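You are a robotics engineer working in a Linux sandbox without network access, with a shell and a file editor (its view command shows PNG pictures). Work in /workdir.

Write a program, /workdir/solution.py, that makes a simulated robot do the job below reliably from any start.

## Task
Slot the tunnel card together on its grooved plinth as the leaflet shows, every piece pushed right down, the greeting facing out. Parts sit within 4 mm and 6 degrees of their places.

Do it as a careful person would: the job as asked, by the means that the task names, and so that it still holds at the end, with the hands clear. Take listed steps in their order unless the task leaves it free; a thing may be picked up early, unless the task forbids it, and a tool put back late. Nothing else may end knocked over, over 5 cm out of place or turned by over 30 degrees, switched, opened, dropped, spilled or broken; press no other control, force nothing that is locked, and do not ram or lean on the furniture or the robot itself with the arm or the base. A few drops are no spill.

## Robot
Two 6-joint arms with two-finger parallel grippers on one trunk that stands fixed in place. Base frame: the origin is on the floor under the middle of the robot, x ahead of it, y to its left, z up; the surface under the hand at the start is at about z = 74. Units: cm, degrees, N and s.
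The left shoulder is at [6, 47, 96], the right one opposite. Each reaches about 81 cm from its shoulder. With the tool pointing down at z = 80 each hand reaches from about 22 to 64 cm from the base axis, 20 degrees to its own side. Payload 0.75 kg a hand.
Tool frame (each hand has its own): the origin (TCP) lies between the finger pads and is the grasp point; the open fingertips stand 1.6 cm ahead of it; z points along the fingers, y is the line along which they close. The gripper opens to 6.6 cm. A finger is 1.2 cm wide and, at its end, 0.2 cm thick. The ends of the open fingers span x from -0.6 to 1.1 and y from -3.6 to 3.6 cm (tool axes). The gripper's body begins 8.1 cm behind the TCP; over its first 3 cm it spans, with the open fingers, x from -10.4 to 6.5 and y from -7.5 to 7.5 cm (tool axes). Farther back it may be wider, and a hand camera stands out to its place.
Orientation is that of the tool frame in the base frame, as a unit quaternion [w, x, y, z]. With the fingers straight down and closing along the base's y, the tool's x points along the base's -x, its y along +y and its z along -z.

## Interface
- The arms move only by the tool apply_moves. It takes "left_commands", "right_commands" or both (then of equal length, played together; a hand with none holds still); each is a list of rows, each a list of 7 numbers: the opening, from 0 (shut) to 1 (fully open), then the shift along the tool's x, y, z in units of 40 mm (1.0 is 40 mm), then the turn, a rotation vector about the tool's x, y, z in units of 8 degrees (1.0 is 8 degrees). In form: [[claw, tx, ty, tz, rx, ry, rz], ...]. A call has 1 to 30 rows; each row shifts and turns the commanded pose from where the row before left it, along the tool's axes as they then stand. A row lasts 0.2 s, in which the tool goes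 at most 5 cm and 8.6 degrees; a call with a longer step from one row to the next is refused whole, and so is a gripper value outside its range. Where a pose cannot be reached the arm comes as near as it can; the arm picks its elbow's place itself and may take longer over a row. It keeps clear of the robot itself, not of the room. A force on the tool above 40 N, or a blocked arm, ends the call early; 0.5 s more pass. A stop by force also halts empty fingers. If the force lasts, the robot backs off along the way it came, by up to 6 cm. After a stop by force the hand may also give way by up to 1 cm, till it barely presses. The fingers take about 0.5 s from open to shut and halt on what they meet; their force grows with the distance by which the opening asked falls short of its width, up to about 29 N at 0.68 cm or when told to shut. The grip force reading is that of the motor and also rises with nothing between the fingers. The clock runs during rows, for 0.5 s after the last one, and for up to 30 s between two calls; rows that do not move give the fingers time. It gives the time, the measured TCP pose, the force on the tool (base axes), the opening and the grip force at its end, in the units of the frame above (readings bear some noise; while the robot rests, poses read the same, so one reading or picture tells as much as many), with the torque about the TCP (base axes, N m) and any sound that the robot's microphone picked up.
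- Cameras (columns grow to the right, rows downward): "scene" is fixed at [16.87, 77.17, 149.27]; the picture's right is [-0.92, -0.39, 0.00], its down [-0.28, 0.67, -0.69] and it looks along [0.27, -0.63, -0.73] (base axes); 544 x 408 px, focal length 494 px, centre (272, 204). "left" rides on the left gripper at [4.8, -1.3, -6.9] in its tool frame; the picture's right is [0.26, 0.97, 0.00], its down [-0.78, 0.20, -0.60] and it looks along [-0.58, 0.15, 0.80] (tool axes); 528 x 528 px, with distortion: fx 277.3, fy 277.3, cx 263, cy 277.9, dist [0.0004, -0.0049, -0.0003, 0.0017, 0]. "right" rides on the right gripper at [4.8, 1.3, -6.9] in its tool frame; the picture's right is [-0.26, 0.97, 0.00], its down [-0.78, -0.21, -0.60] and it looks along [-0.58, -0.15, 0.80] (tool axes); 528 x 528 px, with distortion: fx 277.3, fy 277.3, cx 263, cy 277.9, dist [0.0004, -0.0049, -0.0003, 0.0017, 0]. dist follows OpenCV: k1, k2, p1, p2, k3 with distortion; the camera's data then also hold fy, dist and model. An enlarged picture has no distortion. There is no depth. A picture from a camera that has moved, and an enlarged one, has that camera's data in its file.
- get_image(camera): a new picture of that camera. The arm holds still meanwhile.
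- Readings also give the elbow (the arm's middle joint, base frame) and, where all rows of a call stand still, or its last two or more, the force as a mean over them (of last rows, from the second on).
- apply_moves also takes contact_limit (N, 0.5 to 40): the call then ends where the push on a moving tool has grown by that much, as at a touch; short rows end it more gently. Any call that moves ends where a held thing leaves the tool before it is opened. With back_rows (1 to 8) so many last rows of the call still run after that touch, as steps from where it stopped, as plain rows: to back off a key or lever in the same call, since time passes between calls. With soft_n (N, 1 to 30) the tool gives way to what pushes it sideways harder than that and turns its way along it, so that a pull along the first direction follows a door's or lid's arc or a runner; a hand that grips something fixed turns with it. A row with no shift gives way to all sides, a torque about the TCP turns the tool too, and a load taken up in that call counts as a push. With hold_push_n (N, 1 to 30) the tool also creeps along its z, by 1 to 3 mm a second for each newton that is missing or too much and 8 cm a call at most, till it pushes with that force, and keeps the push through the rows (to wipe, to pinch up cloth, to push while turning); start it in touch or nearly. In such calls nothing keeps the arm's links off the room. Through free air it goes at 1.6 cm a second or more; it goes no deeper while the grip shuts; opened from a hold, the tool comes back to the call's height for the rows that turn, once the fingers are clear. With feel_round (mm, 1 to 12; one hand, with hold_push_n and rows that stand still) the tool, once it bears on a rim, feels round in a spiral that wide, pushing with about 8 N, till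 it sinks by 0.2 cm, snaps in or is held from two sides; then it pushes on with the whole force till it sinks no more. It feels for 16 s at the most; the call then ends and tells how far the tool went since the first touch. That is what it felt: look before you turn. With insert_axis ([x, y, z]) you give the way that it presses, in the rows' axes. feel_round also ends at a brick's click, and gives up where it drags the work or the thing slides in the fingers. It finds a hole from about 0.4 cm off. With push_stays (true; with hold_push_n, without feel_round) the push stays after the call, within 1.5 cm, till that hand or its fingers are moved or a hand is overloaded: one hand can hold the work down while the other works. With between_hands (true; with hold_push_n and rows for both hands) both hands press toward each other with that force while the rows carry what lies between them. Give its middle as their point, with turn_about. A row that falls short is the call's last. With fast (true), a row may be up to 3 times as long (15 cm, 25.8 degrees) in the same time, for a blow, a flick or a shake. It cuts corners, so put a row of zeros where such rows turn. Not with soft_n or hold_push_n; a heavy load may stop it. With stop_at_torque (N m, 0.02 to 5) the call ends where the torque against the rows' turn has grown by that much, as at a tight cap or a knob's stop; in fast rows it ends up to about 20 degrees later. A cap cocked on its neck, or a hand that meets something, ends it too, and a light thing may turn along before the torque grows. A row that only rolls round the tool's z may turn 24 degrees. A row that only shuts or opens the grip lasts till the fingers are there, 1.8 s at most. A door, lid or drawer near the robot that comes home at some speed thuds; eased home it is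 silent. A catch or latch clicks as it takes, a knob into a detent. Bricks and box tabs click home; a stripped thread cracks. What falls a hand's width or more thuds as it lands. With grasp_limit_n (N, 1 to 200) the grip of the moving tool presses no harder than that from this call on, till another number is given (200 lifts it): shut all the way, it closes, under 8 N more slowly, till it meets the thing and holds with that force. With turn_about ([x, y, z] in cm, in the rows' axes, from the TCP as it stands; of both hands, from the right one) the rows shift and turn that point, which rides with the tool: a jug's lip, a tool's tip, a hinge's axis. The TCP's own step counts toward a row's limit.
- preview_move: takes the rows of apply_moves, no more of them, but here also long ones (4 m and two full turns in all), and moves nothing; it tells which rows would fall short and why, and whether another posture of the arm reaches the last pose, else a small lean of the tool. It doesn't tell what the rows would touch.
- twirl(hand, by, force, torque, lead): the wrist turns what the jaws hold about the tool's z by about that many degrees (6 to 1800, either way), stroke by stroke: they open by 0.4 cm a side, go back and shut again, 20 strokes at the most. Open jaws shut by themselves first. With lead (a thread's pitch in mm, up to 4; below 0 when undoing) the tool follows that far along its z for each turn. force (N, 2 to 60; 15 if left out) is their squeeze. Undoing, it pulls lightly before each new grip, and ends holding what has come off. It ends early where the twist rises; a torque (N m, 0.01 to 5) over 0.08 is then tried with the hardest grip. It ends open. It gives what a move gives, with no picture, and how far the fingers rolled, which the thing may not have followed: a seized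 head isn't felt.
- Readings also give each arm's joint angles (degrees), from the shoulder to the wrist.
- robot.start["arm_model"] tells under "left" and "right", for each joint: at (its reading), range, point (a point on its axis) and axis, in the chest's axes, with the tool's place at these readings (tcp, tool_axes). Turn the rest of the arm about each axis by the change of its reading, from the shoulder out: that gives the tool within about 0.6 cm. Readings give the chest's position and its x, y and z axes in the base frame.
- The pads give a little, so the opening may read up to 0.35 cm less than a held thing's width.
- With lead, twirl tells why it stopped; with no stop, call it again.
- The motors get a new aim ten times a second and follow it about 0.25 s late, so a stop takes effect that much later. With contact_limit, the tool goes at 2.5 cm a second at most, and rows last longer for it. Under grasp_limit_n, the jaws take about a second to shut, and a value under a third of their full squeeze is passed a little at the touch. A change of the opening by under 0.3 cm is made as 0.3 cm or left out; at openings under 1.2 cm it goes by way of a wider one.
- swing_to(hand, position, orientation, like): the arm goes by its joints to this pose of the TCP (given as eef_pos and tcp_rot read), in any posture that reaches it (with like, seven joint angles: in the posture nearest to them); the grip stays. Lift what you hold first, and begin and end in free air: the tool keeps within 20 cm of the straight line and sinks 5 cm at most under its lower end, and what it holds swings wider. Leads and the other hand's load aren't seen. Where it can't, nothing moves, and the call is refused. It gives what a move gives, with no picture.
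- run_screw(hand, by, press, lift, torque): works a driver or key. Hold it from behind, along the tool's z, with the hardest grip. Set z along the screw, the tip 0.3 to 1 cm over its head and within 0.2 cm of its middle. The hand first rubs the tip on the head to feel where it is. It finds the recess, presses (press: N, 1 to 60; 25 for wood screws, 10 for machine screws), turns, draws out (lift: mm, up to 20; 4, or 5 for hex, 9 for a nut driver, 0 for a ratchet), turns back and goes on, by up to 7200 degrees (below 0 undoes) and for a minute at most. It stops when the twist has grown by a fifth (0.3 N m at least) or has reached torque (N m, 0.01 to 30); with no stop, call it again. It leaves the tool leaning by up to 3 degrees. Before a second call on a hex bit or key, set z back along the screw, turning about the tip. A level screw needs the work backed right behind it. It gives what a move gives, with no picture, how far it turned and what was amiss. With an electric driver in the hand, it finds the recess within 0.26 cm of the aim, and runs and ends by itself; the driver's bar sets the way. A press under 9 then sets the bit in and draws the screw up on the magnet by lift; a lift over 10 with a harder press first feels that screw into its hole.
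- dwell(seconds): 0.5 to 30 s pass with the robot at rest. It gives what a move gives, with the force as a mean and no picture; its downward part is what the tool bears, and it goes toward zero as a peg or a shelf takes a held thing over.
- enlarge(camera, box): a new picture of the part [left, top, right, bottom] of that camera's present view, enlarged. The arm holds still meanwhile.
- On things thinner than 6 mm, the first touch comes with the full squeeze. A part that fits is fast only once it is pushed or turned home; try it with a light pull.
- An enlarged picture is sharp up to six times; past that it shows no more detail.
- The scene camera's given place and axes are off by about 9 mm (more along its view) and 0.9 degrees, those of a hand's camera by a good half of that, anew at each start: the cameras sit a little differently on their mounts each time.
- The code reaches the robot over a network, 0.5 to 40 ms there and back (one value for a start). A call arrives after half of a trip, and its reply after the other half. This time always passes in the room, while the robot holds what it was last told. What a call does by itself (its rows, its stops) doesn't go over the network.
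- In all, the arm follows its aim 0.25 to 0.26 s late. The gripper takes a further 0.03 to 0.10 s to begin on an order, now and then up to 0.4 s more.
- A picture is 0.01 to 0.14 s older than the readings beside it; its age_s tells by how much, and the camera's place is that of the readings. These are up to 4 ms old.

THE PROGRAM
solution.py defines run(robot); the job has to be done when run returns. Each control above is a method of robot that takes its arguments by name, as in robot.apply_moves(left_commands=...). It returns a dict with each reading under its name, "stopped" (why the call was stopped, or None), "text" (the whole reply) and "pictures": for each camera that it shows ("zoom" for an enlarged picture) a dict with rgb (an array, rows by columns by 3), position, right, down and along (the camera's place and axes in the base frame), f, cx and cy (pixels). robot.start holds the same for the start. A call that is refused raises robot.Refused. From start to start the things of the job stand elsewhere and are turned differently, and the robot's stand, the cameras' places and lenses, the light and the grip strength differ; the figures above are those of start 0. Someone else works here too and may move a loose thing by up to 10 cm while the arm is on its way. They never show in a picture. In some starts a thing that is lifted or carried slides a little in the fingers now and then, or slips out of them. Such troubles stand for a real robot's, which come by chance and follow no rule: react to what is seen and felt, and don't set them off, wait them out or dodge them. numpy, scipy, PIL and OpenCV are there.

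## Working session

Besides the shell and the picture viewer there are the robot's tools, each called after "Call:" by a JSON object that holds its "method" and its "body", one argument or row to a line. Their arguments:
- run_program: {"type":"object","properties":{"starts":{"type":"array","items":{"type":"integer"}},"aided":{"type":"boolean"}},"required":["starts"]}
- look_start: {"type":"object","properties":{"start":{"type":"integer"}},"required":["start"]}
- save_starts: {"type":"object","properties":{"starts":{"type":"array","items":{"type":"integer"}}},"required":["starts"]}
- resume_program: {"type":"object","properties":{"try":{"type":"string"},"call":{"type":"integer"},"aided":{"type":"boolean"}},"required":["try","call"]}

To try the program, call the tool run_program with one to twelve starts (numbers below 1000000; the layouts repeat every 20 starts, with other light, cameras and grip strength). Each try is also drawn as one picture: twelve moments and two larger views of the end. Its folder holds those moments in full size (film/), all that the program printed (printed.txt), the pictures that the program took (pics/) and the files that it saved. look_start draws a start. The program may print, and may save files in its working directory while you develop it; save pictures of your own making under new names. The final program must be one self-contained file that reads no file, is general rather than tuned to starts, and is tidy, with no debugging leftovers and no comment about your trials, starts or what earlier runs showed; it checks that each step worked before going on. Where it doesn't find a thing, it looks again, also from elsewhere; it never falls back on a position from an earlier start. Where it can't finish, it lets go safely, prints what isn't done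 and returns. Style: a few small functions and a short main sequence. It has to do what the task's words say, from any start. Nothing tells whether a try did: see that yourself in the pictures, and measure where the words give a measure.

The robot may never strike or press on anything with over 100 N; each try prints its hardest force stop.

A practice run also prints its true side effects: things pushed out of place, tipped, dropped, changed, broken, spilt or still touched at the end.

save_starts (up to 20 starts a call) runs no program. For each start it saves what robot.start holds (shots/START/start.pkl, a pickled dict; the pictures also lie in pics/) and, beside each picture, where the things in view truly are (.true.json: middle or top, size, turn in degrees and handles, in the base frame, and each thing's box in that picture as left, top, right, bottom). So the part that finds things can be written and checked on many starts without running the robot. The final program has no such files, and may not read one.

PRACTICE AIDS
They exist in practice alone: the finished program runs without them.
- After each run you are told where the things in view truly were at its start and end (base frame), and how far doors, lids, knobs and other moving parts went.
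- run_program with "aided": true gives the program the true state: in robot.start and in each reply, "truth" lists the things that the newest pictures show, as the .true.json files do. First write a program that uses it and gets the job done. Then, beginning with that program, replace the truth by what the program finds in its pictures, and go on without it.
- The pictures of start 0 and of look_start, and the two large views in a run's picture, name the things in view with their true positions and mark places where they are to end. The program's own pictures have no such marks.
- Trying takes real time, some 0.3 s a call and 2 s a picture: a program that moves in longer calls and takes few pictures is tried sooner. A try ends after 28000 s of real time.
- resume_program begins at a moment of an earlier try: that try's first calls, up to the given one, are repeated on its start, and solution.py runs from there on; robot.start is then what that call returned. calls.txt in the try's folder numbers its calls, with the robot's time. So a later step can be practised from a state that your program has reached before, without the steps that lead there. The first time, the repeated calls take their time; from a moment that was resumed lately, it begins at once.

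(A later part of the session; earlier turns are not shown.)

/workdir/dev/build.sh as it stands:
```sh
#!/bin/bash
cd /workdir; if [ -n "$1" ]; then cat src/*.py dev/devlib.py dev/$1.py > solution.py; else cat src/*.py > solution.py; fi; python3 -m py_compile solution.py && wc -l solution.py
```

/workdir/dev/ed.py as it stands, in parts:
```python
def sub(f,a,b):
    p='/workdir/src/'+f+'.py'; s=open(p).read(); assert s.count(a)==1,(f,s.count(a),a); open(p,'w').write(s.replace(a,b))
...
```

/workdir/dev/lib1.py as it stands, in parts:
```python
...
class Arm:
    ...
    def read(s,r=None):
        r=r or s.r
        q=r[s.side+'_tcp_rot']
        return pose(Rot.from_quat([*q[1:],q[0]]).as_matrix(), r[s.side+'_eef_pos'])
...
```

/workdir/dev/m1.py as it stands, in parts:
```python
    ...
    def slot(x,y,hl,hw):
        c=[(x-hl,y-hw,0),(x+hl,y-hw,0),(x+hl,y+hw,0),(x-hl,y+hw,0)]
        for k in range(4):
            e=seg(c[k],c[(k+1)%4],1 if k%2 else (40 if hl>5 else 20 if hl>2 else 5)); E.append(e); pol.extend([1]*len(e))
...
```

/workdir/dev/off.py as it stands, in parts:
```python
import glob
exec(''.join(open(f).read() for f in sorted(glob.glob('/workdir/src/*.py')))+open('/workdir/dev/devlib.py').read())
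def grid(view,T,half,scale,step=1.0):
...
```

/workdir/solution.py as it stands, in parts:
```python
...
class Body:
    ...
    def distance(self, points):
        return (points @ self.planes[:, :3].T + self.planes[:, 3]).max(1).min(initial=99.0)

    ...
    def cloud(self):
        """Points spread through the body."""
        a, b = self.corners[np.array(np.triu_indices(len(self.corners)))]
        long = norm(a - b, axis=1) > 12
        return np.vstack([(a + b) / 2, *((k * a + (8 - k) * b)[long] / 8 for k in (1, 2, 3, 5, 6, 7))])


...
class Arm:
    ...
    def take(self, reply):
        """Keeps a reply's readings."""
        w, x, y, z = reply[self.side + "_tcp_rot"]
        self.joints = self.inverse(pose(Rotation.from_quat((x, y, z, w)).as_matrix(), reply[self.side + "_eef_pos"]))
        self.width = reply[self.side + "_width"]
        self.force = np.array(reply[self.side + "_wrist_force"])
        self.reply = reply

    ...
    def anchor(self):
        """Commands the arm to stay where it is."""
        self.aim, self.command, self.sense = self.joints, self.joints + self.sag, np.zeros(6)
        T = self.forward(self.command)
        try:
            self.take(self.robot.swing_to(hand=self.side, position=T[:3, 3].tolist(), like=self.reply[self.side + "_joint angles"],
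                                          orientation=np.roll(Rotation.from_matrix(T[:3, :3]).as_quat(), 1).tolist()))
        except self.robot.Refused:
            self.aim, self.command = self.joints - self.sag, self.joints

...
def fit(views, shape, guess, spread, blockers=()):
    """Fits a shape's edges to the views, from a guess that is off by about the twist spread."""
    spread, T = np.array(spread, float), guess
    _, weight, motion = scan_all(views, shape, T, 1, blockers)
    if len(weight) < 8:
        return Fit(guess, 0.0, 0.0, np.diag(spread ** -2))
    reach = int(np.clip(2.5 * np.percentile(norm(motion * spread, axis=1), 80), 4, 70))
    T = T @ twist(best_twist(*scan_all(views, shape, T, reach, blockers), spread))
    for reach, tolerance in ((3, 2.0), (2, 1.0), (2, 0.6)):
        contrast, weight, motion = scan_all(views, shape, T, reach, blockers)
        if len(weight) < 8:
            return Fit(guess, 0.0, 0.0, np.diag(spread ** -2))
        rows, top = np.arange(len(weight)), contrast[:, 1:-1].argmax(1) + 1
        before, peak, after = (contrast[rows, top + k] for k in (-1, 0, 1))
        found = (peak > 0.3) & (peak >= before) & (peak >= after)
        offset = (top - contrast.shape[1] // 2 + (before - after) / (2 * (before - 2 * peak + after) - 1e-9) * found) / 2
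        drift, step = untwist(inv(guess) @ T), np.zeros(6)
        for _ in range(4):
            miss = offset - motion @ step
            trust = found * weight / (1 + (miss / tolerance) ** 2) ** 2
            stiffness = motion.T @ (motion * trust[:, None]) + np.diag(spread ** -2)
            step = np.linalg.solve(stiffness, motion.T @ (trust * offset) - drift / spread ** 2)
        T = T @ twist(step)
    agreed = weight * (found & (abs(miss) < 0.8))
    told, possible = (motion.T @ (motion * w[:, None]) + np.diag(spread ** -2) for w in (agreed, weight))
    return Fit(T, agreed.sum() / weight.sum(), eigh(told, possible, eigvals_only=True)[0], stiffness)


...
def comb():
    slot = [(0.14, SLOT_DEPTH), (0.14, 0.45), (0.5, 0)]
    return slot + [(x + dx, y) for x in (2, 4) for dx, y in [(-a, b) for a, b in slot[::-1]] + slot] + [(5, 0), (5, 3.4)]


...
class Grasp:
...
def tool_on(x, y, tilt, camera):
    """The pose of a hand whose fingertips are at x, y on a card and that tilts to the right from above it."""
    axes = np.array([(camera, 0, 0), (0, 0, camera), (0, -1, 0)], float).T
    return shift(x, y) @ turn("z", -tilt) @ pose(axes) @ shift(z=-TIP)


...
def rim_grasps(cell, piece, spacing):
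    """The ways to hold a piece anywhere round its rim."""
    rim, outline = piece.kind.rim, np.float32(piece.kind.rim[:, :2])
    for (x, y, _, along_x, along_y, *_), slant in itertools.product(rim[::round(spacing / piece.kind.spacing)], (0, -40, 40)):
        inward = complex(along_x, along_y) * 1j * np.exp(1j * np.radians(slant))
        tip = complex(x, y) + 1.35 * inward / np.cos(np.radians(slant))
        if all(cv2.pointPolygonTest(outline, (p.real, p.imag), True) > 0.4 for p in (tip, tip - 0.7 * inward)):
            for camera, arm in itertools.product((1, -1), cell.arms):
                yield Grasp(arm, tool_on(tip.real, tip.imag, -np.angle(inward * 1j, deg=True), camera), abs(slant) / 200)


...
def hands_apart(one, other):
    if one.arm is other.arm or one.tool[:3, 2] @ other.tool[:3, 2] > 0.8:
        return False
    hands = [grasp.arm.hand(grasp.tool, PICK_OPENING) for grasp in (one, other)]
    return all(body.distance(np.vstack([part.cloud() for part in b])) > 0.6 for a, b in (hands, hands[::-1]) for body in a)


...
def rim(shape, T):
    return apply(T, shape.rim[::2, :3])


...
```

```bash
cd /workdir && sed -n 1260,1646p solution.py
```

```text
def locate_piece(cell, arm, piece):
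    """Measures how a piece stands in its holder."""
    blockers = cell.blockers(arm, [piece.name, piece.name + " holder"])
    for bearing, elevation in ((20, 50), (-20, 55), (45, 40)):
        outline = np.vstack([rim(piece.kind, piece.pose), rim(piece.kind.holder, piece.holder)])
        cell.watch(arm, outline, bearing * arm.sign, elevation, 20 + piece.kind.height / 2, blockers)
        view = arm.look(outline, 2.0)
        holder = fit([view], piece.kind.holder, piece.holder, (0.4, 0.4, 0.05, 0.3, 0.3, 0.6), blockers)
        found = fit([view], piece.kind, holder.pose @ UPRIGHT, (0.25, 0.05, 0.08, 2.5, 0.5, 0.2),
                    [*blockers, piece.kind.holder.body.at(holder.pose)])
        if holder.share > 0.5 and found.share > 0.4:
            piece.holder, piece.pose = level(holder.pose, holder.pose[2, 3]), found.pose
            return
    raise Trouble(f"the {piece.name} is not in its holder")


def close_on(cell, grasp, piece, T):
    """Shuts a hand on a piece that has the pose T."""
    arm, opening = grasp.arm, RETAKE_OPENING if piece.state == "standing" else PICK_OPENING
    before = T @ grasp.tool @ shift(z=-APPROACH)
    cell.travel(arm, arm.joints_for(before), opening)
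    arm.settle(before, T @ grasp.tool, tolerance=0.2)
    arm.move(T @ grasp.tool @ shift(z=-0.3), step=0.6)
    arm.settle(T @ grasp.tool, T @ grasp.tool @ shift(z=1))
    arm.grip(0)
    if not arm.gripping:
        let_go(arm, opening)
        raise Trouble(f"the fingers missed the {piece.name}")
    x, y, _, _, _, angle = untwist(inv(T) @ arm.tool @ inv(grasp.tool))
    arm.load, arm.hold, piece.state = piece, inv(shift(x, y) @ turn("z", angle) @ grasp.tool), "held"


def let_go(arm, opening):
    arm.load = arm.hold = None
    arm.grip(opening)
    arm.move(arm.tool @ shift(z=-APPROACH - 1), step=1.0)


def pick(cell, grasp, piece):
    close_on(cell, grasp, piece, piece.pose)
    grasp.arm.move(piece.pose @ shift(y=piece.depth + 1.5) @ grasp.tool, step=0.5)


def fit_hold(arm, view, blockers=()):
    """Measures how the piece lies in the fingers, from the arm's own picture and a view by the other."""
    piece, views = arm.load, [arm.look(), view]
    pinch = shift(*apply(inv(arm.hold), (0, 0, TIP)))
    shape, guess = Group([(piece.kind, inv(pinch))]), arm.carried @ pinch
    views[0].blockers += blockers
    found = nearest_fit(views, shape, guess, HOLD_SPREADS)
    if found.share < 0.52:
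        swung = (fit(views, shape, guess @ turn("z", angle), HOLD_SPREADS[-1]) for angle in range(-108, 109, 12))
        found = fit(views, shape, max(found, *swung, key=lambda f: f.share).pose, HOLD_SPREADS[1])
    if found.share < 0.42:
        raise Trouble(f"the {piece.name} is not seen in the fingers")
    arm.hold = inv(arm.tool) @ found.pose @ inv(pinch)


def check_grip(arm):
    arm.play([arm.aim], rest=1)
    if not arm.gripping:
        raise Trouble(f"the {arm.load.name} is not in the fingers")


def show(cell, arm):
    """Holds the piece up for the other camera and measures how it lies in the fingers."""
    piece, watcher, place = arm.load, cell.other(arm), meeting(cell, held(arm))
    if place is None:
        raise Trouble(f"no place to hold the {piece.name} up")
    cell.park(watcher)
    cell.travel(arm, arm.joints_for(place @ inv(arm.hold)), 0)
    blockers = cell.blockers(watcher)
    cell.watch(watcher, rim(piece.kind, arm.carried), 20 * watcher.sign, 25, 26, blockers)
    check_grip(arm)
    view = watcher.look(rim(piece.kind, arm.carried), 4.0)
    view.blockers += blockers
    fit_hold(arm, view, cell.blockers(arm))


def hand_over(cell, grasp, place):
    giver = cell.other(grasp.arm)
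    cell.travel(giver, giver.joints_for(place @ inv(giver.hold)), 0)
    check_grip(giver)
    close_on(cell, grasp, giver.load, giver.carried)
    let_go(giver, PICK_OPENING)


# ---------------------------------------------------------------- seating a piece

SEATED, TRAIL = np.array([0.28, 0.3, 0.33]), 0.55
STAND_SPREADS = [(0.1, 0.3, 0.05, 1.5, 0.3, 1.5), (0.3, 0.8, 0.15, 3, 1, 4)]


def watch_seat(cell, watcher, piece, coming=()):
    outline = np.vstack([rim(piece.kind, cell.plinth @ piece.seat @ shift(y=1.5)), rim(BARE_PLINTH, cell.plinth)])
    bearing = heading(cell.plinth) + 90 + watcher.sign * (10 if piece.kind.lean else 50)
    cell.watch(watcher, outline, bearing, 35, 30, coming=coming)


def seat_view(cell, watcher, piece, T, margin=1.0):
    """The watcher's picture of the plinth and of a piece that has about the pose T. It measures the plinth anew."""
    view = watcher.look(np.vstack([rim(piece.kind, T), rim(BARE_PLINTH, cell.plinth)]), margin)
    view.blockers += cell.blockers(watcher, ["plinth", piece.name])
    shape, card = Plinth(cell.placed()), [piece.kind.body.at(T)]
    found = fit([view], shape, cell.plinth, (0.4, 0.4, 0.1, 0.2, 0.2, 1.5), card)
    if found.least < 0.5:
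        found = max(found, track_plinth(view, shape, cell.plinth, card), key=lambda f: f.share + f.least)
    if found.least < 0.25 or found.share + found.least < 0.8:
        raise Trouble("the plinth is not where it was")
    cell.plinth = level(found.pose, found.pose[2, 3])
    view.blockers.append(BARE_PLINTH.body.at(cell.plinth))
    return view


def measure(cell, arm, margin=1.0):
    """Measures with both cameras how the piece lies in the fingers; gives its pose in its seat's frame."""
    check_grip(arm)
    fit_hold(arm, seat_view(cell, cell.other(arm), arm.load, arm.carried, margin), cell.blockers(arm))
    return inv(cell.plinth @ arm.load.seat) @ arm.carried


def feet(piece, T):
    """Where a piece's two lower corners are from their places, for its pose T in its seat's frame."""
    corners = np.array([(-piece.kind.foot, 0, 0), (piece.kind.foot, 0, 0)])
    return apply(T, corners) - corners


def bring(cell, put):
    """Sets the other camera to watch the seat and brings the piece over it. It is looked at before it comes down."""
    arm, watcher, piece = put.arm, cell.other(put.arm), put.arm.load

    def over(height):
        return cell.plinth @ piece.seat @ piece.tipped(put.side, height) @ inv(arm.hold)

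    watch_seat(cell, watcher, piece, [body for T in (over(HOVER), over(1.2), cell.plinth @ piece.seat @ inv(arm.hold))
                                      for body in arm.bodies(arm.joints_for(T), 0, False)])
    seat_view(cell, watcher, piece, arm.carried)
    cell.travel(arm, arm.joints_for(over(HOVER)), 0)
    measure(cell, arm, 2.5)
    if norm(untwist(put.tool @ arm.hold)[3:]) > 12 and not any(
            way.seat is put.seat and way.side == put.side for way in puttings(cell, piece, [held(arm)])):
        raise Trouble(f"the {piece.name} has turned in the fingers")
    arm.move(over(HOVER), over(1.2), step=0.8)
    measure(cell, arm)


class Toe:
    """The end of a held piece's lower edge by which it finds its groove.
    lead is by how much the command is to lie beside the place of the toe, in the seat's frame."""

    def __init__(self, cell, put, press):
        self.arm, self.piece, self.side, self.press = put.arm, put.arm.load, put.side, press
        self.seat, self.point = cell.plinth @ self.piece.seat, np.array([put.side * self.piece.kind.toe, 0, 0])
        self.inward = -0.14 * put.side
        self.lead = np.array([self.inward, 0, 0])

    def tool(self, lift=0.0, aside=0.0, share=1.0):
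        tipped = self.piece.tipped(self.side, lift - self.press, share)
        return self.seat @ shift(*self.lead) @ shift(aside) @ tipped @ inv(self.arm.hold)

    def place_for(self, T):
        """Where the tool's pose T has it, from the groove's mouth: along it, above it and in front of it."""
        return apply(inv(self.seat) @ T @ self.arm.hold, self.point) - self.point - (0, self.piece.depth, 0)

    @property
    def place(self):
        return self.place_for(self.arm.tool)

    def set_down(self, T):
        self.arm.settle(shift(z=self.press + 0.3) @ T, T, apply(self.arm.hold, self.point))
        self.arm.move(T, step=0.2)


def sweep(toe):
    """Draws a tall piece's toe forward by rolling the wrist alone, which keeps its push even, till it drops.
    The card gives in the fingers, so that the toe comes to the groove when the hand is TRAIL past it."""
    def rolled(ahead):
        return toe.tool() @ turn("z", (ahead - TRAIL) / lever)

    lever, heights = apply(inv(toe.arm.hold) @ turn("z", 1) @ toe.arm.hold, toe.point)[2], []
    toe.lead[1:] = -toe.press - toe.place_for(rolled(-0.3))[1], TRAIL
    toe.set_down(rolled(-0.3))
    for ahead in np.arange(-0.2, 2.4, 0.1):
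        heights.append(toe.place[1])
        toe.press += np.clip(heights[-1] - 0.13, 0, 0.05) + 0.005
        toe.arm.move(rolled(ahead - 0.05), rolled(ahead))
        if toe.place[1] < (np.mean(heights[-3:]) - 0.085 if ahead > 0.05 else -0.2):
            toe.lead[1:] = 0, 0.15
            return True
        if toe.place[2] > 1.25:
            break
    return False


def rub(toe):
    """Works a low piece's toe forward, rubbing it to and fro against friction, till it drops."""
    toe.lead[2], drop = -0.3, -0.2
    toe.set_down(toe.tool())
    while toe.place[1] > drop:
        along, height, ahead = toe.place
        if ahead > 0.6 or toe.lead[2] > 1.3:
            return False
        drop = max(min(height, 0.03) - 0.1, -0.2) if ahead > -0.25 else -0.2
        toe.press += np.clip(height, 0, 0.08) + 0.02
        toe.lead += (0.4 * (toe.inward - along), 0, 0.1)
        toe.arm.move(toe.tool(aside=0.3), toe.tool(aside=-0.3), toe.tool(), step=0.15)
    toe.lead[2] -= 0.1
    return True


def slot_in(cell, put, press):
    """Sets the piece on one toe behind its groove and brings it forward till the toe drops in. Then it is
    laid level, with the toe against the groove's end, and pushed down. Tells whether it went in."""
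    arm, piece, toe = put.arm, put.arm.load, Toe(cell, put, press)
    if not (sweep if piece.kind.height > 8 else rub)(toe):
        return False
    toe.press, toe.lead[0] = max(toe.press, 0.3), toe.lead[0] - 0.7 * toe.inward
    for share, sink in ((1, 0.1), (0.75, 0.25), (0.5, 0.35), (0.25, 0.35), (0, 0.4)):
        arm.move(toe.tool(-sink, share=share), step=0.2)
        toe.lead += 0.4 * ((0.1 * put.side, 0, 0) - toe.place) * (1, 0, 1)
    if feet(piece, measure(cell, arm))[:, 1].max() > piece.depth - 0.2:
        return False
    arm.move(cell.plinth @ piece.seat @ shift(toe.lead[0], -0.4, toe.lead[2]) @ inv(arm.hold), step=0.2)
    return True


def find_groove(cell, put):
    for press in (0.19, 0.28, 0.14, 0.38):
        if slot_in(cell, put, press):
            return
        put.arm.move(shift(z=1.5) @ put.arm.tool, step=0.4)
        measure(cell, put.arm)
    raise Trouble(f"the {put.arm.load.name} does not find its groove")


def lower(arm, seat, depth, end):
    """Lowers the held piece straight into a seat of some depth, down to the height end.
    Where it catches, it is circled a little and kept from being pushed aside."""
    def tool(height, radius=0.0, angle=0.0):
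        return seat @ shift(*lead) @ shift(radius * np.cos(angle), height, radius * np.sin(angle)) @ inv(arm.hold)

    lead = np.zeros(3)
    arm.settle(tool(depth + 0.2), tool(0))
    for height in np.linspace(depth - 0.4, end, 5):
        arm.move(tool(height), step=0.15)
        for radius in (0.25, 0.45, 0.6):
            place = (inv(seat) @ arm.carried)[:3, 3]
            if place[1] < max(height, 0) + 0.25:
                break
            lead = np.clip(lead - place * (0.6, 0, 0.4), -0.8, 0.8)
            arm.move(*(tool(height, radius, angle) for angle in np.arange(0, 7, 0.8)), tool(height), step=0.12)


def lock_frames(cell, put):
    """Lowers a strip into the frames' notches, sets the frames upright by it and pushes it down."""
    arm, piece, lead = put.arm, put.arm.load, 0.0
    lower(arm, cell.plinth @ piece.seat, piece.depth, put.short or -0.2)
    if feet(piece, measure(cell, arm))[:, 1].max() > put.short + 0.5:
        raise Trouble(f"the {piece.name} does not go down")
    for _ in range(6):
        arm.move(cell.plinth @ piece.seat @ shift(lead, put.short or -0.15) @ inv(arm.hold), step=0.06)
        off = (inv(cell.plinth @ piece.seat) @ arm.carried)[0, 3]
        if abs(off) < 0.1:
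            break
        lead -= 0.7 * off


def inspect(cell, watcher, piece):
    """Measures a piece that stands at its seat; it counts as seated if it is right down in its place."""
    view = seat_view(cell, watcher, piece, cell.plinth @ piece.seat)
    found = nearest_fit([view], piece.kind, cell.plinth @ piece.seat, STAND_SPREADS)
    if found.share < 0.35:
        raise Trouble(f"the {piece.name} is not seen in its place")
    piece.pose = found.pose
    if np.all(abs(feet(piece, inv(cell.plinth @ piece.seat) @ found.pose)) < SEATED):
        piece.state = "seated"


def put_in(cell, piece):
    """Takes a piece from where it is, stands it in its seat and inspects it."""
    chain, places = plan(cell, piece)
    if piece.state != "held":
        cell.park(cell.other(chain[0].arm))
        if piece.state == "waiting":
            locate_piece(cell, chain[0].arm, piece)
        pick(cell, chain[0], piece)
    if places:
        show(cell, chain[0].arm)
        chain, places = plan(cell, piece)
    for grasp, place in zip(chain[1:], places):
        hand_over(cell, grasp, place)
    put, piece.seat = chain[-1], chain[-1].seat
    bring(cell, put)
    (find_groove if piece.kind.lean else lock_frames)(cell, put)
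    piece.state = "standing"
    let_go(put.arm, RELEASE_OPENING)
    inspect(cell, cell.other(put.arm), piece)


def seat(cell, piece):
    """Seats a piece. One that already stands at its seat gets a second look first."""
    if piece.state == "standing":
        watcher = cell.arms[int(cell.rng.normal(piece.seat[0, 3], 2) > 0)]
        watch_seat(cell, watcher, piece)
        inspect(cell, watcher, piece)
        cell.park(watcher)
    if piece.state != "seated":
        put_in(cell, piece)
    if piece.state != "seated":
        raise Trouble(f"the {piece.name} is not right down in its place")


# ---------------------------------------------------------------- the job

def clear_hand(cell, arm):
    """Lifts a hand out of the work and parks it."""
    if arm.load and not arm.gripping:
        at_seat = norm((inv(cell.plinth @ arm.load.seat) @ arm.carried)[:3, 3]) < arm.load.depth + 1
        arm.load.state = "standing" if at_seat else "waiting"
        let_go(arm, RELEASE_OPENING)
    above = shift(z=3.5) @ arm.tool
    if arm.tool[2, 3] < PLINTH_TOP + 14 and arm.slack(arm.joints_for(above)) > 0:
        arm.move(above, step=0.6)
    cell.park(arm)


def clear_hands(cell):
    first, second = cell.last_moved, cell.other(cell.last_moved)
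    try:
        clear_hand(cell, first)
    finally:
        clear_hand(cell, second)


def persist(cell, step, *arguments):
    """Does a step. If it fails, things are looked for anew, from other places, and it is tried again."""
    for attempt in range(6):
        cell.variation = cell.rng.normal(0, (15, 5, 1.5)) if attempt else np.zeros(3)
        try:
            if attempt:
                clear_hands(cell)
            if attempt and step is seat:
                arrange(cell)
            return step(cell, *arguments)
        except (Trouble, cell.robot.Refused) as trouble:
            print(f"Setback: {trouble}.")
    raise Trouble("too many setbacks")


def put_back(cell, arm):
    """Stands the held piece in an empty holder."""
    piece, points = arm.load, cell.fixtures()
    for other in (piece, *cell.pieces):
        T = other.holder @ UPRIGHT
        if (other.state != "waiting" and other.kind.foot >= piece.kind.foot
                and strain(cell, arm, [T @ shift(y=y) @ inv(arm.hold) for y in (0, 3)], points, 0) < np.inf):
            cell.travel(arm, arm.joints_for(T @ shift(y=3) @ inv(arm.hold)), 0)
            lower(arm, T, HOLDER_HEIGHT, 0)
            piece.state, piece.pose = "waiting", T
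            return let_go(arm, RELEASE_OPENING)


def withdraw(cell):
    clear_hands(cell)
    for arm in cell.arms:
        if arm.load:
            put_back(cell, arm)
            cell.park(arm)


def run(robot):
    cell = Cell(robot)
    try:
        persist(cell, calibrate)
        persist(cell, arrange)
        for piece in cell.pieces:
            persist(cell, seat, piece)
        for strip in (piece for piece in cell.pieces if piece.groove is None):
            strip.state = "standing"
            persist(cell, seat, strip)
    except Trouble:
        seated = [piece.name for piece in cell.pieces if piece.state == "seated"]
        print("Not done:", ", ".join(name for name in PIECES if name not in seated))
    try:
        persist(cell, withdraw)
    except Trouble:
        print("Not done: taking the hands away")
```

```bash
cd /workdir && cp solution.py dev/before_wrap.py && ls src && cat dev/ed.py && python3 - <<'EOF'
exec(open('/workdir/dev/ed.py').read())
import glob,os
def anywhere(old,new):
    hits=[f for f in sorted(glob.glob('/workdir/src/*.py')) if old in open(f).read()]
    assert len(hits)==1,(old,hits)
    sub(os.path.basename(hits[0])[:-3],old,new)
anywhere('''            self.take(self.robot.swing_to(hand=self.side, position=T[:3, 3].tolist(), like=self.reply[self.side + "_joint angles"],
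                                          orientation=np.roll(Rotation.from_matrix(T[:3, :3]).as_quat(), 1).tolist()))
''','''            self.take(self.robot.swing_to(hand=self.side, position=T[:3, 3].tolist(),
                                          orientation=np.roll(Rotation.from_matrix(T[:3, :3]).as_quat(), 1).tolist(),
                                          like=self.reply[self.side + "_joint angles"]))
''')
anywhere('''        offset = (top - contrast.shape[1] // 2 + (before - after) / (2 * (before - 2 * peak + after) - 1e-9) * found) / 2
''','''        fine = (before - after) / (2 * (before - 2 * peak + after) - 1e-9) * found
        offset = (top - contrast.shape[1] // 2 + fine) / 2
''')
anywhere('''    return slot + [(x + dx, y) for x in (2, 4) for dx, y in [(-a, b) for a, b in slot[::-1]] + slot] + [(5, 0), (5, 3.4)]
''','''    whole = [(-x, y) for x, y in slot[::-1]] + slot
    return slot + [(middle + x, y) for middle in (2, 4) for x, y in whole] + [(5, 0), (5, 3.4)]
''')
anywhere('''    rim, outline = piece.kind.rim, np.float32(piece.kind.rim[:, :2])
    for (x, y, _, along_x, along_y, *_), slant in itertools.product(rim[::round(spacing / piece.kind.spacing)], (0, -40, 40)):
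''','''    points, outline = piece.kind.rim[::round(spacing / piece.kind.spacing)], np.float32(piece.kind.rim[:, :2])
    for (x, y, _, along_x, along_y, *_), slant in itertools.product(points, (0, -40, 40)):
''')
anywhere('''            for camera, arm in itertools.product((1, -1), cell.arms):
                yield Grasp(arm, tool_on(tip.real, tip.imag, -np.angle(inward * 1j, deg=True), camera), abs(slant) / 200)
''','''            tilt = -np.angle(inward * 1j, deg=True)
            for camera, arm in itertools.product((1, -1), cell.arms):
                yield Grasp(arm, tool_on(tip.real, tip.imag, tilt, camera), abs(slant) / 200)
''')
anywhere('''    return all(body.distance(np.vstack([part.cloud() for part in b])) > 0.6 for a, b in (hands, hands[::-1]) for body in a)
''','''    clouds = [np.vstack([body.cloud() for body in hand]) for hand in hands]
    return all(body.distance(cloud) > 0.6 for hand, cloud in zip(hands, clouds[::-1]) for body in hand)
''')
EOF
dev/build.sh && awk 'length>120{print FILENAME": "FNR": "length}' solution.py; diff dev/before_wrap.py solution.py; python3 -m pyflakes solution.py 2>&1 | head; python3 - <<'EOF'
import importlib.util,numpy as np
def load(p,n):
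    import sys
    s=importlib.util.spec_from_file_location(n,p);m=importlib.util.module_from_spec(s);sys.modules[n]=m;s.loader.exec_module(m);return m
a=load('/workdir/dev/before_wrap.py','a');b=load('/workdir/solution.py','b')
print(a.comb()==b.comb())
EOF
```

```text
a_base.py
b_arm.py
c_vision.py
d_plinth.py
e_pieces.py
f_cell.py
g_calibrate.py
h_survey.py
i_push.py
j_pick.py
k_insert.py
z_main.py
def sub(f,a,b):
    p='/workdir/src/'+f+'.py'; s=open(p).read(); assert s.count(a)==1,(f,s.count(a),a); open(p,'w').write(s.replace(a,b))
def span(f,a,b,new):
    """replace from the start of a up to the start of b (b=None: to the end)"""
    p='/workdir/src/'+f+'.py'; s=open(p).read(); assert s.count(a)==1,(f,s.count(a),a); i=s.index(a); j=len(s) if b is None else s.index(b,i+1)
    open(p,'w').write(s[:i]+new+s[j:])
1651 solution.py
243,244c243,245
<             self.take(self.robot.swing_to(hand=self.side, position=T[:3, 3].tolist(), like=self.reply[self.side + "_joint angles"],
<                                           orientation=np.roll(Rotation.from_matrix(T[:3, :3]).as_quat(), 1).tolist()))
---
>             self.take(self.robot.swing_to(hand=self.side, position=T[:3, 3].tolist(),
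>                                           orientation=np.roll(Rotation.from_matrix(T[:3, :3]).as_quat(), 1).tolist(),
>                                           like=self.reply[self.side + "_joint angles"]))
448c449,450
<         offset = (top - contrast.shape[1] // 2 + (before - after) / (2 * (before - 2 * peak + after) - 1e-9) * found) / 2
---
>         fine = (before - after) / (2 * (before - 2 * peak + after) - 1e-9) * found
>         offset = (top - contrast.shape[1] // 2 + fine) / 2
554c556,557
<     return slot + [(x + dx, y) for x in (2, 4) for dx, y in [(-a, b) for a, b in slot[::-1]] + slot] + [(5, 0), (5, 3.4)]
---
>     whole = [(-x, y) for x, y in slot[::-1]] + slot
>     return slot + [(middle + x, y) for middle in (2, 4) for x, y in whole] + [(5, 0), (5, 3.4)]
1144,1145c1147,1148
<     rim, outline = piece.kind.rim, np.float32(piece.kind.rim[:, :2])
<     for (x, y, _, along_x, along_y, *_), slant in itertools.product(rim[::round(spacing / piece.kind.spacing)], (0, -40, 40)):
---
>     points, outline = piece.kind.rim[::round(spacing / piece.kind.spacing)], np.float32(piece.kind.rim[:, :2])
>     for (x, y, _, along_x, along_y, *_), slant in itertools.product(points, (0, -40, 40)):
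1148a1152
>             tilt = -np.angle(inward * 1j, deg=True)
1150c1154
<                 yield Grasp(arm, tool_on(tip.real, tip.imag, -np.angle(inward * 1j, deg=True), camera), abs(slant) / 200)
---
>                 yield Grasp(arm, tool_on(tip.real, tip.imag, tilt, camera), abs(slant) / 200)
1222c1226,1227
<     return all(body.distance(np.vstack([part.cloud() for part in b])) > 0.6 for a, b in (hands, hands[::-1]) for body in a)
---
>     clouds = [np.vstack([body.cloud() for body in hand]) for hand in hands]
>     return all(body.distance(cloud) > 0.6 for hand, cloud in zip(hands, clouds[::-1]) for body in hand)
python3.13: No module named pyflakes
True
```

Call:
{"method": "run_program", "body": {
  "starts": [133,134,135,136,137,138,139,140,141,142,143,144]
}}

```text
start 133: the program ran to its end; ended at 1226 s after 601 calls; force stops 0; side effects: none; picture: runs/086_start133/film.png
truly, at the start (base frame, cm): grooved plinth middle [45.7, 2.8, 76.3], turned 161.0 degrees; yellow back panel middle [58.0, 35.3, 80.7], turned -90.0 degrees; purple frame middle [48.2, -28.3, 80.7], turned -90.0 degrees; green frame middle [38.7, 35.3, 80.7], turned -90.0 degrees; pink frame middle [57.7, -28.3, 80.7], turned -90.0 degrees; white frame middle [48.2, 35.3, 80.7], turned -90.0 degrees; slotted strip middle [53.0, 20.3, 76.8], turned -90.0 degrees; slotted strip middle [43.5, 20.3, 76.8], turned -90.0 degrees; orange card butterfly middle [39.0, -25.5, 78.1], turned -90.0 degrees; blue card butterfly middle [39.0, -13.5, 78.1], turned -90.0 degrees; greeting plaque middle [51.0, -13.3, 76.9], turned -90.0 degrees; grey project board middle [48.0, 3.5, 75.1], turned -90.0 degrees
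truly, at the end (base frame, cm): grooved plinth middle [40.7, -0.1, 76.3], turned -93.0 degrees; yellow back panel middle [46.5, -0.4, 81.9], turned -93.0 degrees; purple frame middle [44.5, -0.3, 81.9], turned -93.0 degrees; green frame middle [42.5, -0.2, 81.9], turned -93.0 degrees; pink frame middle [40.5, -0.1, 81.9], turned -93.0 degrees; white frame middle [38.5, 0.0, 81.9], turned -93.0 degrees; slotted strip middle [42.2, -5.4, 87.3], turned -3.0 degrees; slotted strip middle [42.8, 4.9, 87.3], turned -3.0 degrees; orange card butterfly middle [36.8, 5.5, 79.3], turned -94.0 degrees; blue card butterfly middle [36.2, -5.1, 79.3], turned -95.0 degrees; greeting plaque middle [34.5, 0.3, 78.1], turned -93.0 degrees
Setback: the blue butterfly is not right down in its place.

start 134: the program ran to its end; ended at 1132 s after 574 calls; force stops 0; side effects: none; picture: runs/086_start134/film.png
truly, at the start (base frame, cm): grooved plinth middle [38.0, -1.0, 76.3], turned -90.0 degrees; yellow back panel middle [47.1, 30.7, 80.7], turned -90.0 degrees; purple frame middle [37.2, -32.8, 80.7], turned -90.0 degrees; green frame middle [27.8, 30.8, 80.7], turned -90.0 degrees; pink frame middle [46.6, -32.9, 80.7], turned -90.0 degrees; white frame middle [37.3, 30.8, 80.7], turned -90.0 degrees; slotted strip middle [42.1, 15.7, 76.8], turned -90.0 degrees; slotted strip middle [32.6, 15.8, 76.8], turned -90.0 degrees; orange card butterfly middle [27.9, -30.0, 78.1], turned -90.0 degrees; blue card butterfly middle [28.0, -18.0, 78.1], turned -90.0 degrees; greeting plaque middle [40.0, -17.9, 76.9], turned -90.0 degrees; grey project board middle [37.0, -1.0, 75.1], turned -90.0 degrees; tunnel card leaflet middle [67.1, -4.8, 87.3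], turned -98.0 degrees
truly, at the end (base frame, cm): grooved plinth middle [34.1, 0.1, 76.3], turned -95.0 degrees; yellow back panel middle [39.9, -0.3, 81.9], turned -95.0 degrees; purple frame middle [37.9, -0.1, 81.9], turned -95.0 degrees; green frame middle [35.9, 0.0, 81.9], turned -95.0 degrees; pink frame middle [33.9, 0.2, 81.9], turned -95.0 degrees; white frame middle [32.0, 0.4, 81.9], turned -95.0 degrees; slotted strip middle [36.4, 5.2, 87.3], turned 175.0 degrees; slotted strip middle [35.5, -5.1, 87.3], turned -5.0 degrees; orange card butterfly middle [30.4, 5.8, 79.3], turned -95.0 degrees; blue card butterfly middle [29.5, -4.7, 79.3], turned -94.0 degrees; greeting plaque middle [28.0, 0.7, 78.1], turned -95.0 degrees

start 135: the program ran to its end; ended at 1254 s after 623 calls; force stops 0; side effects: none; picture: runs/086_start135/film.png
truly, at the start (base frame, cm): grooved plinth middle [38.4, 13.3, 76.3], turned 160.0 degrees; yellow back panel middle [53.0, 45.3, 80.7], turned -90.0 degrees; purple frame middle [43.2, -18.3, 80.7], turned -90.0 degrees; green frame middle [33.7, 45.3, 80.7], turned -90.0 degrees; pink frame middle [52.7, -18.3, 80.7], turned -90.0 degrees; white frame middle [43.2, 45.3, 80.7], turned -90.0 degrees; slotted strip middle [48.0, 30.3, 76.8], turned -90.0 degrees; slotted strip middle [38.5, 30.3, 76.8], turned -90.0 degrees; orange card butterfly middle [34.0, -15.5, 78.1], turned -90.0 degrees; blue card butterfly middle [34.0, -3.5, 78.1], turned -90.0 degrees; greeting plaque middle [46.0, -3.3, 76.9], turned -90.0 degrees; grey project board middle [43.0, 13.5, 75.1], turned -90.0 degrees; tunnel card leaflet middle [71.6, 10.5, 87.3], turned -95.0 degrees
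truly, at the end (base frame, cm): grooved plinth middle [35.9, 10.4, 76.3], turned -91.0 degrees; yellow back panel middle [41.7, 10.3, 81.9], turned -91.0 degrees; purple frame middle [39.7, 10.4, 81.9], turned -91.0 degrees; green frame middle [37.7, 10.4, 81.9], turned -91.0 degrees; pink frame middle [35.7, 10.5, 81.9], turned -91.0 degrees; white frame middle [33.7, 10.5, 81.9], turned -91.0 degrees; slotted strip middle [37.8, 15.6, 87.3], turned -1.0 degrees; slotted strip middle [37.5, 5.2, 87.3], turned -1.0 degrees; orange card butterfly middle [31.8, 15.8, 79.3], turned -91.0 degrees; blue card butterfly middle [31.6, 5.2, 79.3], turned -91.0 degrees; greeting plaque middle [29.7, 10.5, 78.1], turned -91.0 degrees

start 136: the program ran to its end; ended at 1348 s after 667 calls; force stops 0; side effects: none; picture: runs/086_start136/film.png
truly, at the start (base frame, cm): grooved plinth middle [41.1, -0.1, 76.3], turned -80.0 degrees; yellow back panel middle [53.0, 30.3, 80.7], turned -90.0 degrees; purple frame middle [43.2, -33.3, 80.7], turned -90.0 degrees; green frame middle [33.7, 30.3, 80.7], turned -90.0 degrees; pink frame middle [52.7, -33.3, 80.7], turned -90.0 degrees; white frame middle [43.2, 30.3, 80.7], turned -90.0 degrees; slotted strip middle [48.0, 15.3, 76.8], turned -90.0 degrees; slotted strip middle [38.5, 15.3, 76.8], turned -90.0 degrees; orange card butterfly middle [34.0, -30.5, 78.1], turned -90.0 degrees; blue card butterfly middle [34.0, -18.5, 78.1], turned -90.0 degrees; greeting plaque middle [46.0, -18.3, 76.9], turned -90.0 degrees; grey project board middle [43.0, -1.5, 75.1], turned -90.0 degrees
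truly, at the end (base frame, cm): grooved plinth middle [37.7, -0.2, 76.3], turned -93.0 degrees; yellow back panel middle [43.5, -0.5, 81.9], turned -93.0 degrees; purple frame middle [41.5, -0.4, 81.9], turned -93.0 degrees; green frame middle [39.5, -0.2, 81.9], turned -93.0 degrees; pink frame middle [37.5, -0.1, 81.9], turned -93.0 degrees; white frame middle [35.5, 0.0, 81.9], turned -93.0 degrees; slotted strip middle [39.2, -5.4, 87.3], turned -3.0 degrees; slotted strip middle [39.8, 4.9, 87.3], turned -3.0 degrees; orange card butterfly middle [33.9, 5.4, 79.3], turned -93.0 degrees; blue card butterfly middle [33.2, -5.2, 79.3], turned -94.0 degrees; greeting plaque middle [31.6, 0.1, 78.1], turned -93.0 degrees
Setback: the views of the plinth disagree.
Setback: the fingers missed the green frame.

start 137: the program ran to its end; ended at 1459 s after 686 calls; force stops 0; side effects: none; picture: runs/086_start137/film.png
truly, at the start (base frame, cm): grooved plinth middle [43.9, 3.4, 76.3], turned 43.0 degrees; yellow back panel middle [52.5, 35.3, 80.7], turned -92.0 degrees; purple frame middle [40.4, -27.9, 80.7], turned -92.0 degrees; green frame middle [33.2, 36.0, 80.7], turned -92.0 degrees; pink frame middle [49.8, -28.2, 80.7], turned -92.0 degrees; white frame middle [42.7, 35.7, 80.7], turned -92.0 degrees; slotted strip middle [46.9, 20.5, 76.8], turned -92.0 degrees; slotted strip middle [37.4, 20.9, 76.8], turned -92.0 degrees; orange card butterfly middle [31.2, -24.7, 78.1], turned -92.0 degrees; blue card butterfly middle [31.7, -12.7, 78.1], turned -92.0 degrees; greeting plaque middle [43.7, -13.0, 76.9], turned -92.0 degrees; grey project board middle [41.3, 3.9, 75.1], turned -92.0 degrees; tunnel card leaflet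 middle [71.4, 0.7, 87.3], turned -89.0 degrees
truly, at the end (base frame, cm): grooved plinth middle [35.3, 2.0, 76.3], turned -92.0 degrees; yellow back panel middle [41.1, 1.8, 81.9], turned -92.0 degrees; purple frame middle [39.1, 1.9, 81.9], turned -92.0 degrees; green frame middle [37.1, 2.0, 81.9], turned -92.0 degrees; pink frame middle [35.1, 2.0, 81.9], turned -92.0 degrees; white frame middle [33.1, 2.1, 81.9], turned -92.0 degrees; slotted strip middle [36.9, -3.2, 87.3], turned 179.0 degrees; slotted strip middle [37.2, 7.1, 87.3], turned -2.0 degrees; orange card butterfly middle [31.2, 7.4, 79.3], turned -93.0 degrees; blue card butterfly middle [31.0, -3.2, 79.3], turned -92.0 degrees; greeting plaque middle [29.1, 2.1, 78.1], turned -92.0 degrees
Setback: the left strip does not go down.

start 138: the program ran to its end; ended at 1299 s after 673 calls; force stops 0; side effects: none; picture: runs/086_start138/film.png
truly, at the start (base frame, cm): grooved plinth middle [40.7, 8.7, 76.3], turned 77.0 degrees; yellow back panel middle [55.7, 41.5, 80.7], turned -89.0 degrees; purple frame middle [46.8, -22.3, 80.7], turned -89.0 degrees; green frame middle [36.4, 41.2, 80.7], turned -89.0 degrees; pink frame middle [56.3, -22.1, 80.7], turned -89.0 degrees; white frame middle [45.9, 41.3, 80.7], turned -89.0 degrees; slotted strip middle [50.9, 26.4, 76.8], turned -89.0 degrees; slotted strip middle [41.4, 26.3, 76.8], turned -89.0 degrees; orange card butterfly middle [37.6, -19.6, 78.1], turned -89.0 degrees; blue card butterfly middle [37.4, -7.6, 78.1], turned -89.0 degrees; greeting plaque middle [49.4, -7.2, 76.9], turned -89.0 degrees; grey project board middle [46.1, 9.5, 75.1], turned -89.0 degrees
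truly, at the end (base frame, cm): grooved plinth middle [39.6, 5.9, 76.3], turned -87.0 degrees; yellow back panel middle [45.4, 6.1, 81.9], turned -87.0 degrees; purple frame middle [43.4, 6.1, 81.9], turned -87.0 degrees; green frame middle [41.4, 6.0, 81.9], turned -87.0 degrees; pink frame middle [39.4, 5.9, 81.9], turned -87.0 degrees; white frame middle [37.4, 5.8, 81.9], turned -87.0 degrees; slotted strip middle [41.7, 0.8, 87.3], turned -177.0 degrees; slotted strip middle [41.2, 11.2, 87.3], turned 2.0 degrees; orange card butterfly middle [35.2, 11.1, 79.3], turned -87.0 degrees; blue card butterfly middle [35.7, 0.4, 79.3], turned -87.0 degrees; greeting plaque middle [33.4, 5.6, 78.1], turned -87.0 degrees

start 139: the program ran to its end; ended at 1283 s after 619 calls; force stops 0; side effects: none; picture: runs/086_start139/film.png
truly, at the start (base frame, cm): grooved plinth middle [38.7, 13.5, 76.3], turned 30.0 degrees; yellow back panel middle [52.3, 45.4, 80.7], turned -91.0 degrees; purple frame middle [41.8, -18.0, 80.7], turned -91.0 degrees; green frame middle [33.0, 45.7, 80.7], turned -91.0 degrees; pink frame middle [51.2, -18.1, 80.7], turned -91.0 degrees; white frame middle [42.5, 45.6, 80.7], turned -91.0 degrees; slotted strip middle [47.1, 30.5, 76.8], turned -91.0 degrees; slotted strip middle [37.6, 30.6, 76.8], turned -91.0 degrees; orange card butterfly middle [32.6, -15.1, 78.1], turned -91.0 degrees; blue card butterfly middle [32.7, -3.1, 78.1], turned -91.0 degrees; greeting plaque middle [44.7, -3.1, 76.9], turned -91.0 degrees; grey project board middle [41.9, 13.8, 75.1], turned -91.0 degrees; tunnel card leaflet middle [71.3, 13.1, 87.3], turned -81.0 degrees
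truly, at the end (base frame, cm): grooved plinth middle [35.5, 10.7, 76.3], turned -93.0 degrees; yellow back panel middle [41.3, 10.5, 81.9], turned -93.0 degrees; purple frame middle [39.3, 10.6, 81.9], turned -93.0 degrees; green frame middle [37.3, 10.7, 81.9], turned -93.0 degrees; pink frame middle [35.3, 10.8, 81.9], turned -93.0 degrees; white frame middle [33.3, 10.9, 81.9], turned -93.0 degrees; slotted strip middle [37.1, 5.5, 87.3], turned -3.0 degrees; slotted strip middle [37.6, 15.9, 87.3], turned 177.0 degrees; orange card butterfly middle [31.6, 16.3, 79.3], turned -92.0 degrees; blue card butterfly middle [31.1, 5.7, 79.3], turned -93.0 degrees; greeting plaque middle [29.3, 11.0, 78.1], turned -93.0 degrees; grey project board middle [41.8, 13.8, 75.1], turned -91.0 degrees

start 140: the program ran to its end; ended at 1346 s after 631 calls; force stops 0; side effects: none; picture: runs/086_start140/film.png
truly, at the start (base frame, cm): grooved plinth middle [43.7, 11.2, 76.3], turned 87.0 degrees; yellow back panel middle [50.7, 45.0, 80.7], turned -90.0 degrees; purple frame middle [41.3, -18.6, 80.7], turned -90.0 degrees; green frame middle [31.4, 44.9, 80.7], turned -90.0 degrees; pink frame middle [50.8, -18.6, 80.7], turned -90.0 degrees; white frame middle [40.9, 45.0, 80.7], turned -90.0 degrees; slotted strip middle [45.8, 30.0, 76.8], turned -90.0 degrees; slotted strip middle [36.3, 30.0, 76.8], turned -90.0 degrees; orange card butterfly middle [32.0, -15.9, 78.1], turned -90.0 degrees; blue card butterfly middle [32.0, -3.9, 78.1], turned -90.0 degrees; greeting plaque middle [44.0, -3.6, 76.9], turned -90.0 degrees; grey project board middle [40.9, 13.2, 75.1], turned -90.0 degrees; tunnel card leaflet middle [70.1, 5.7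, 87.3], turned -94.0 degrees
truly, at the end (base frame, cm): grooved plinth middle [33.5, 10.0, 76.3], turned -92.0 degrees; yellow back panel middle [39.3, 9.9, 81.9], turned -92.0 degrees; purple frame middle [37.3, 10.0, 81.9], turned -91.0 degrees; green frame middle [35.3, 10.0, 81.9], turned -91.0 degrees; pink frame middle [33.3, 10.1, 81.9], turned -91.0 degrees; white frame middle [31.3, 10.1, 81.9], turned -91.0 degrees; slotted strip middle [35.4, 15.2, 87.3], turned -2.0 degrees; slotted strip middle [35.2, 4.8, 87.3], turned 178.0 degrees; orange card butterfly middle [29.4, 15.5, 79.3], turned -92.0 degrees; blue card butterfly middle [29.1, 4.9, 79.3], turned -91.0 degrees; greeting plaque middle [27.3, 10.2, 78.1], turned -92.0 degrees; grey project board middle [40.7, 13.1, 75.1], turned -90.0 degrees

start 141: the program ran to its end; ended at 1237 s after 603 calls; force stops 0; side effects: none; picture: runs/086_start141/film.png
truly, at the start (base frame, cm): grooved plinth middle [37.3, 6.7, 76.3], turned 90.0 degrees; yellow back panel middle [50.9, 40.5, 80.7], turned -91.0 degrees; purple frame middle [39.6, -22.8, 80.7], turned -91.0 degrees; green frame middle [31.6, 41.0, 80.7], turned -91.0 degrees; pink frame middle [49.1, -23.1, 80.7], turned -91.0 degrees; white frame middle [41.1, 40.8, 80.7], turned -91.0 degrees; slotted strip middle [45.5, 25.6, 76.8], turned -91.0 degrees; slotted strip middle [36.0, 25.9, 76.8], turned -91.0 degrees; orange card butterfly middle [30.4, -19.8, 78.1], turned -91.0 degrees; blue card butterfly middle [30.7, -7.8, 78.1], turned -91.0 degrees; greeting plaque middle [42.7, -7.9, 76.9], turned -91.0 degrees; grey project board middle [40.1, 9.0, 75.1], turned -91.0 degrees
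truly, at the end (base frame, cm): grooved plinth middle [32.5, 5.2, 76.3], turned -95.0 degrees; yellow back panel middle [38.3, 4.8, 81.9], turned -95.0 degrees; purple frame middle [36.3, 4.9, 81.9], turned -95.0 degrees; green frame middle [34.3, 5.1, 81.9], turned -95.0 degrees; pink frame middle [32.3, 5.3, 81.9], turned -95.0 degrees; white frame middle [30.3, 5.4, 81.9], turned -95.0 degrees; slotted strip middle [33.8, 0.0, 87.3], turned 175.0 degrees; slotted strip middle [34.7, 10.3, 87.3], turned -5.0 degrees; orange card butterfly middle [28.6, 10.9, 79.3], turned -95.0 degrees; blue card butterfly middle [27.8, 0.3, 79.3], turned -96.0 degrees; greeting plaque middle [26.3, 5.7, 78.1], turned -95.0 degrees

start 142: the program ran to its end; ended at 1337 s after 686 calls; force stops 0; side effects: none; picture: runs/086_start142/film.png
truly, at the start (base frame, cm): grooved plinth middle [41.8, 6.6, 76.3], turned -82.0 degrees; yellow back panel middle [46.5, 40.1, 80.7], turned -89.0 degrees; purple frame middle [37.3, -23.6, 80.7], turned -89.0 degrees; green frame middle [27.2, 39.9, 80.7], turned -89.0 degrees; pink frame middle [46.8, -23.5, 80.7], turned -89.0 degrees; white frame middle [36.7, 40.0, 80.7], turned -89.0 degrees; slotted strip middle [41.6, 25.0, 76.8], turned -89.0 degrees; slotted strip middle [32.1, 24.9, 76.8], turned -89.0 degrees; orange card butterfly middle [28.0, -20.9, 78.1], turned -89.0 degrees; blue card butterfly middle [27.9, -8.9, 78.1], turned -89.0 degrees; greeting plaque middle [39.9, -8.6, 76.9], turned -89.0 degrees; grey project board middle [36.8, 8.2, 75.1], turned -89.0 degrees; tunnel card leaflet middle [64.9, -1.5, 87.3], turned -84.0 degrees
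truly, at the end (base frame, cm): grooved plinth middle [34.1, 4.7, 76.3], turned -90.0 degrees; yellow back panel middle [39.9, 4.7, 81.9], turned -90.0 degrees; purple frame middle [37.9, 4.7, 81.9], turned -90.0 degrees; green frame middle [35.9, 4.7, 81.9], turned -90.0 degrees; pink frame middle [33.9, 4.7, 81.9], turned -90.0 degrees; white frame middle [31.9, 4.7, 81.9], turned -90.0 degrees; slotted strip middle [35.9, -0.5, 87.3], turned 180.0 degrees; slotted strip middle [35.9, 9.9, 87.3], turned 0.0 degrees; orange card butterfly middle [29.9, 10.0, 79.3], turned -90.0 degrees; blue card butterfly middle [29.9, -0.6, 79.3], turned -90.0 degrees; greeting plaque middle [27.9, 4.6, 78.1], turned -90.0 degrees

start 143: the program ran to its end; ended at 1265 s after 636 calls; force stops 0; side effects: none; picture: runs/086_start143/film.png
truly, at the start (base frame, cm): grooved plinth middle [33.7, 16.6, 76.3], turned -5.0 degrees; yellow back panel middle [48.0, 50.3, 80.7], turned -90.0 degrees; purple frame middle [38.2, -13.3, 80.7], turned -90.0 degrees; green frame middle [28.7, 50.3, 80.7], turned -90.0 degrees; pink frame middle [47.7, -13.3, 80.7], turned -90.0 degrees; white frame middle [38.2, 50.3, 80.7], turned -90.0 degrees; slotted strip middle [43.0, 35.3, 76.8], turned -90.0 degrees; slotted strip middle [33.5, 35.3, 76.8], turned -90.0 degrees; orange card butterfly middle [29.0, -10.5, 78.1], turned -90.0 degrees; blue card butterfly middle [29.0, 1.5, 78.1], turned -90.0 degrees; greeting plaque middle [41.0, 1.7, 76.9], turned -90.0 degrees; grey project board middle [38.0, 18.5, 75.1], turned -90.0 degrees; tunnel card leaflet middle [64.0, 17.3, 87.3], turned -91.0 degrees
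truly, at the end (base frame, cm): grooved plinth middle [33.7, 15.8, 76.3], turned -88.0 degrees; yellow back panel middle [39.5, 15.9, 81.9], turned -88.0 degrees; purple frame middle [37.5, 15.9, 81.9], turned -88.0 degrees; green frame middle [35.5, 15.8, 81.9], turned -88.0 degrees; pink frame middle [33.5, 15.7, 81.9], turned -88.0 degrees; white frame middle [31.5, 15.7, 81.9], turned -88.0 degrees; slotted strip middle [35.4, 21.0, 87.3], turned 1.0 degrees; slotted strip middle [35.7, 10.6, 87.3], turned -179.0 degrees; orange card butterfly middle [29.3, 21.0, 79.3], turned -88.0 degrees; blue card butterfly middle [29.7, 10.4, 79.3], turned -88.0 degrees; greeting plaque middle [27.5, 15.6, 78.1], turned -88.0 degrees; grey project board middle [37.0, 14.5, 75.1], turned -91.0 degrees

start 144: the program ran to its end; ended at 1127 s after 578 calls; force stops 0; side effects: none; picture: runs/086_start144/film.png
truly, at the start (base frame, cm): grooved plinth middle [46.8, 4.4, 76.3], turned -91.0 degrees; yellow back panel middle [56.4, 36.0, 80.7], turned -91.0 degrees; purple frame middle [45.4, -27.4, 80.7], turned -91.0 degrees; green frame middle [37.1, 36.4, 80.7], turned -91.0 degrees; pink frame middle [54.9, -27.6, 80.7], turned -91.0 degrees; white frame middle [46.6, 36.2, 80.7], turned -91.0 degrees; slotted strip middle [51.1, 21.1, 76.8], turned -91.0 degrees; slotted strip middle [41.6, 21.3, 76.8], turned -91.0 degrees; orange card butterfly middle [36.2, -24.4, 78.1], turned -91.0 degrees; blue card butterfly middle [36.5, -12.4, 78.1], turned -91.0 degrees; grey project board middle [45.8, 4.4, 75.1], turned -91.0 degrees
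truly, at the end (base frame, cm): grooved plinth middle [39.2, 2.3, 76.3], turned -89.0 degrees; yellow back panel middle [45.0, 2.4, 81.9], turned -89.0 degrees; purple frame middle [43.0, 2.3, 81.9], turned -89.0 degrees; green frame middle [41.0, 2.3, 81.9], turned -89.0 degrees; pink frame middle [39.0, 2.3, 81.9], turned -89.0 degrees; white frame middle [37.0, 2.3, 81.9], turned -89.0 degrees; slotted strip middle [40.9, 7.5, 87.3], turned 0.0 degrees; slotted strip middle [41.0, -2.9, 87.3], turned 0.0 degrees; orange card butterfly middle [34.9, 7.5, 79.3], turned -91.0 degrees; blue card butterfly middle [35.0, -3.0, 79.3], turned -90.0 degrees; greeting plaque middle [33.0, 2.3, 78.1], turned -89.0 degrees
```

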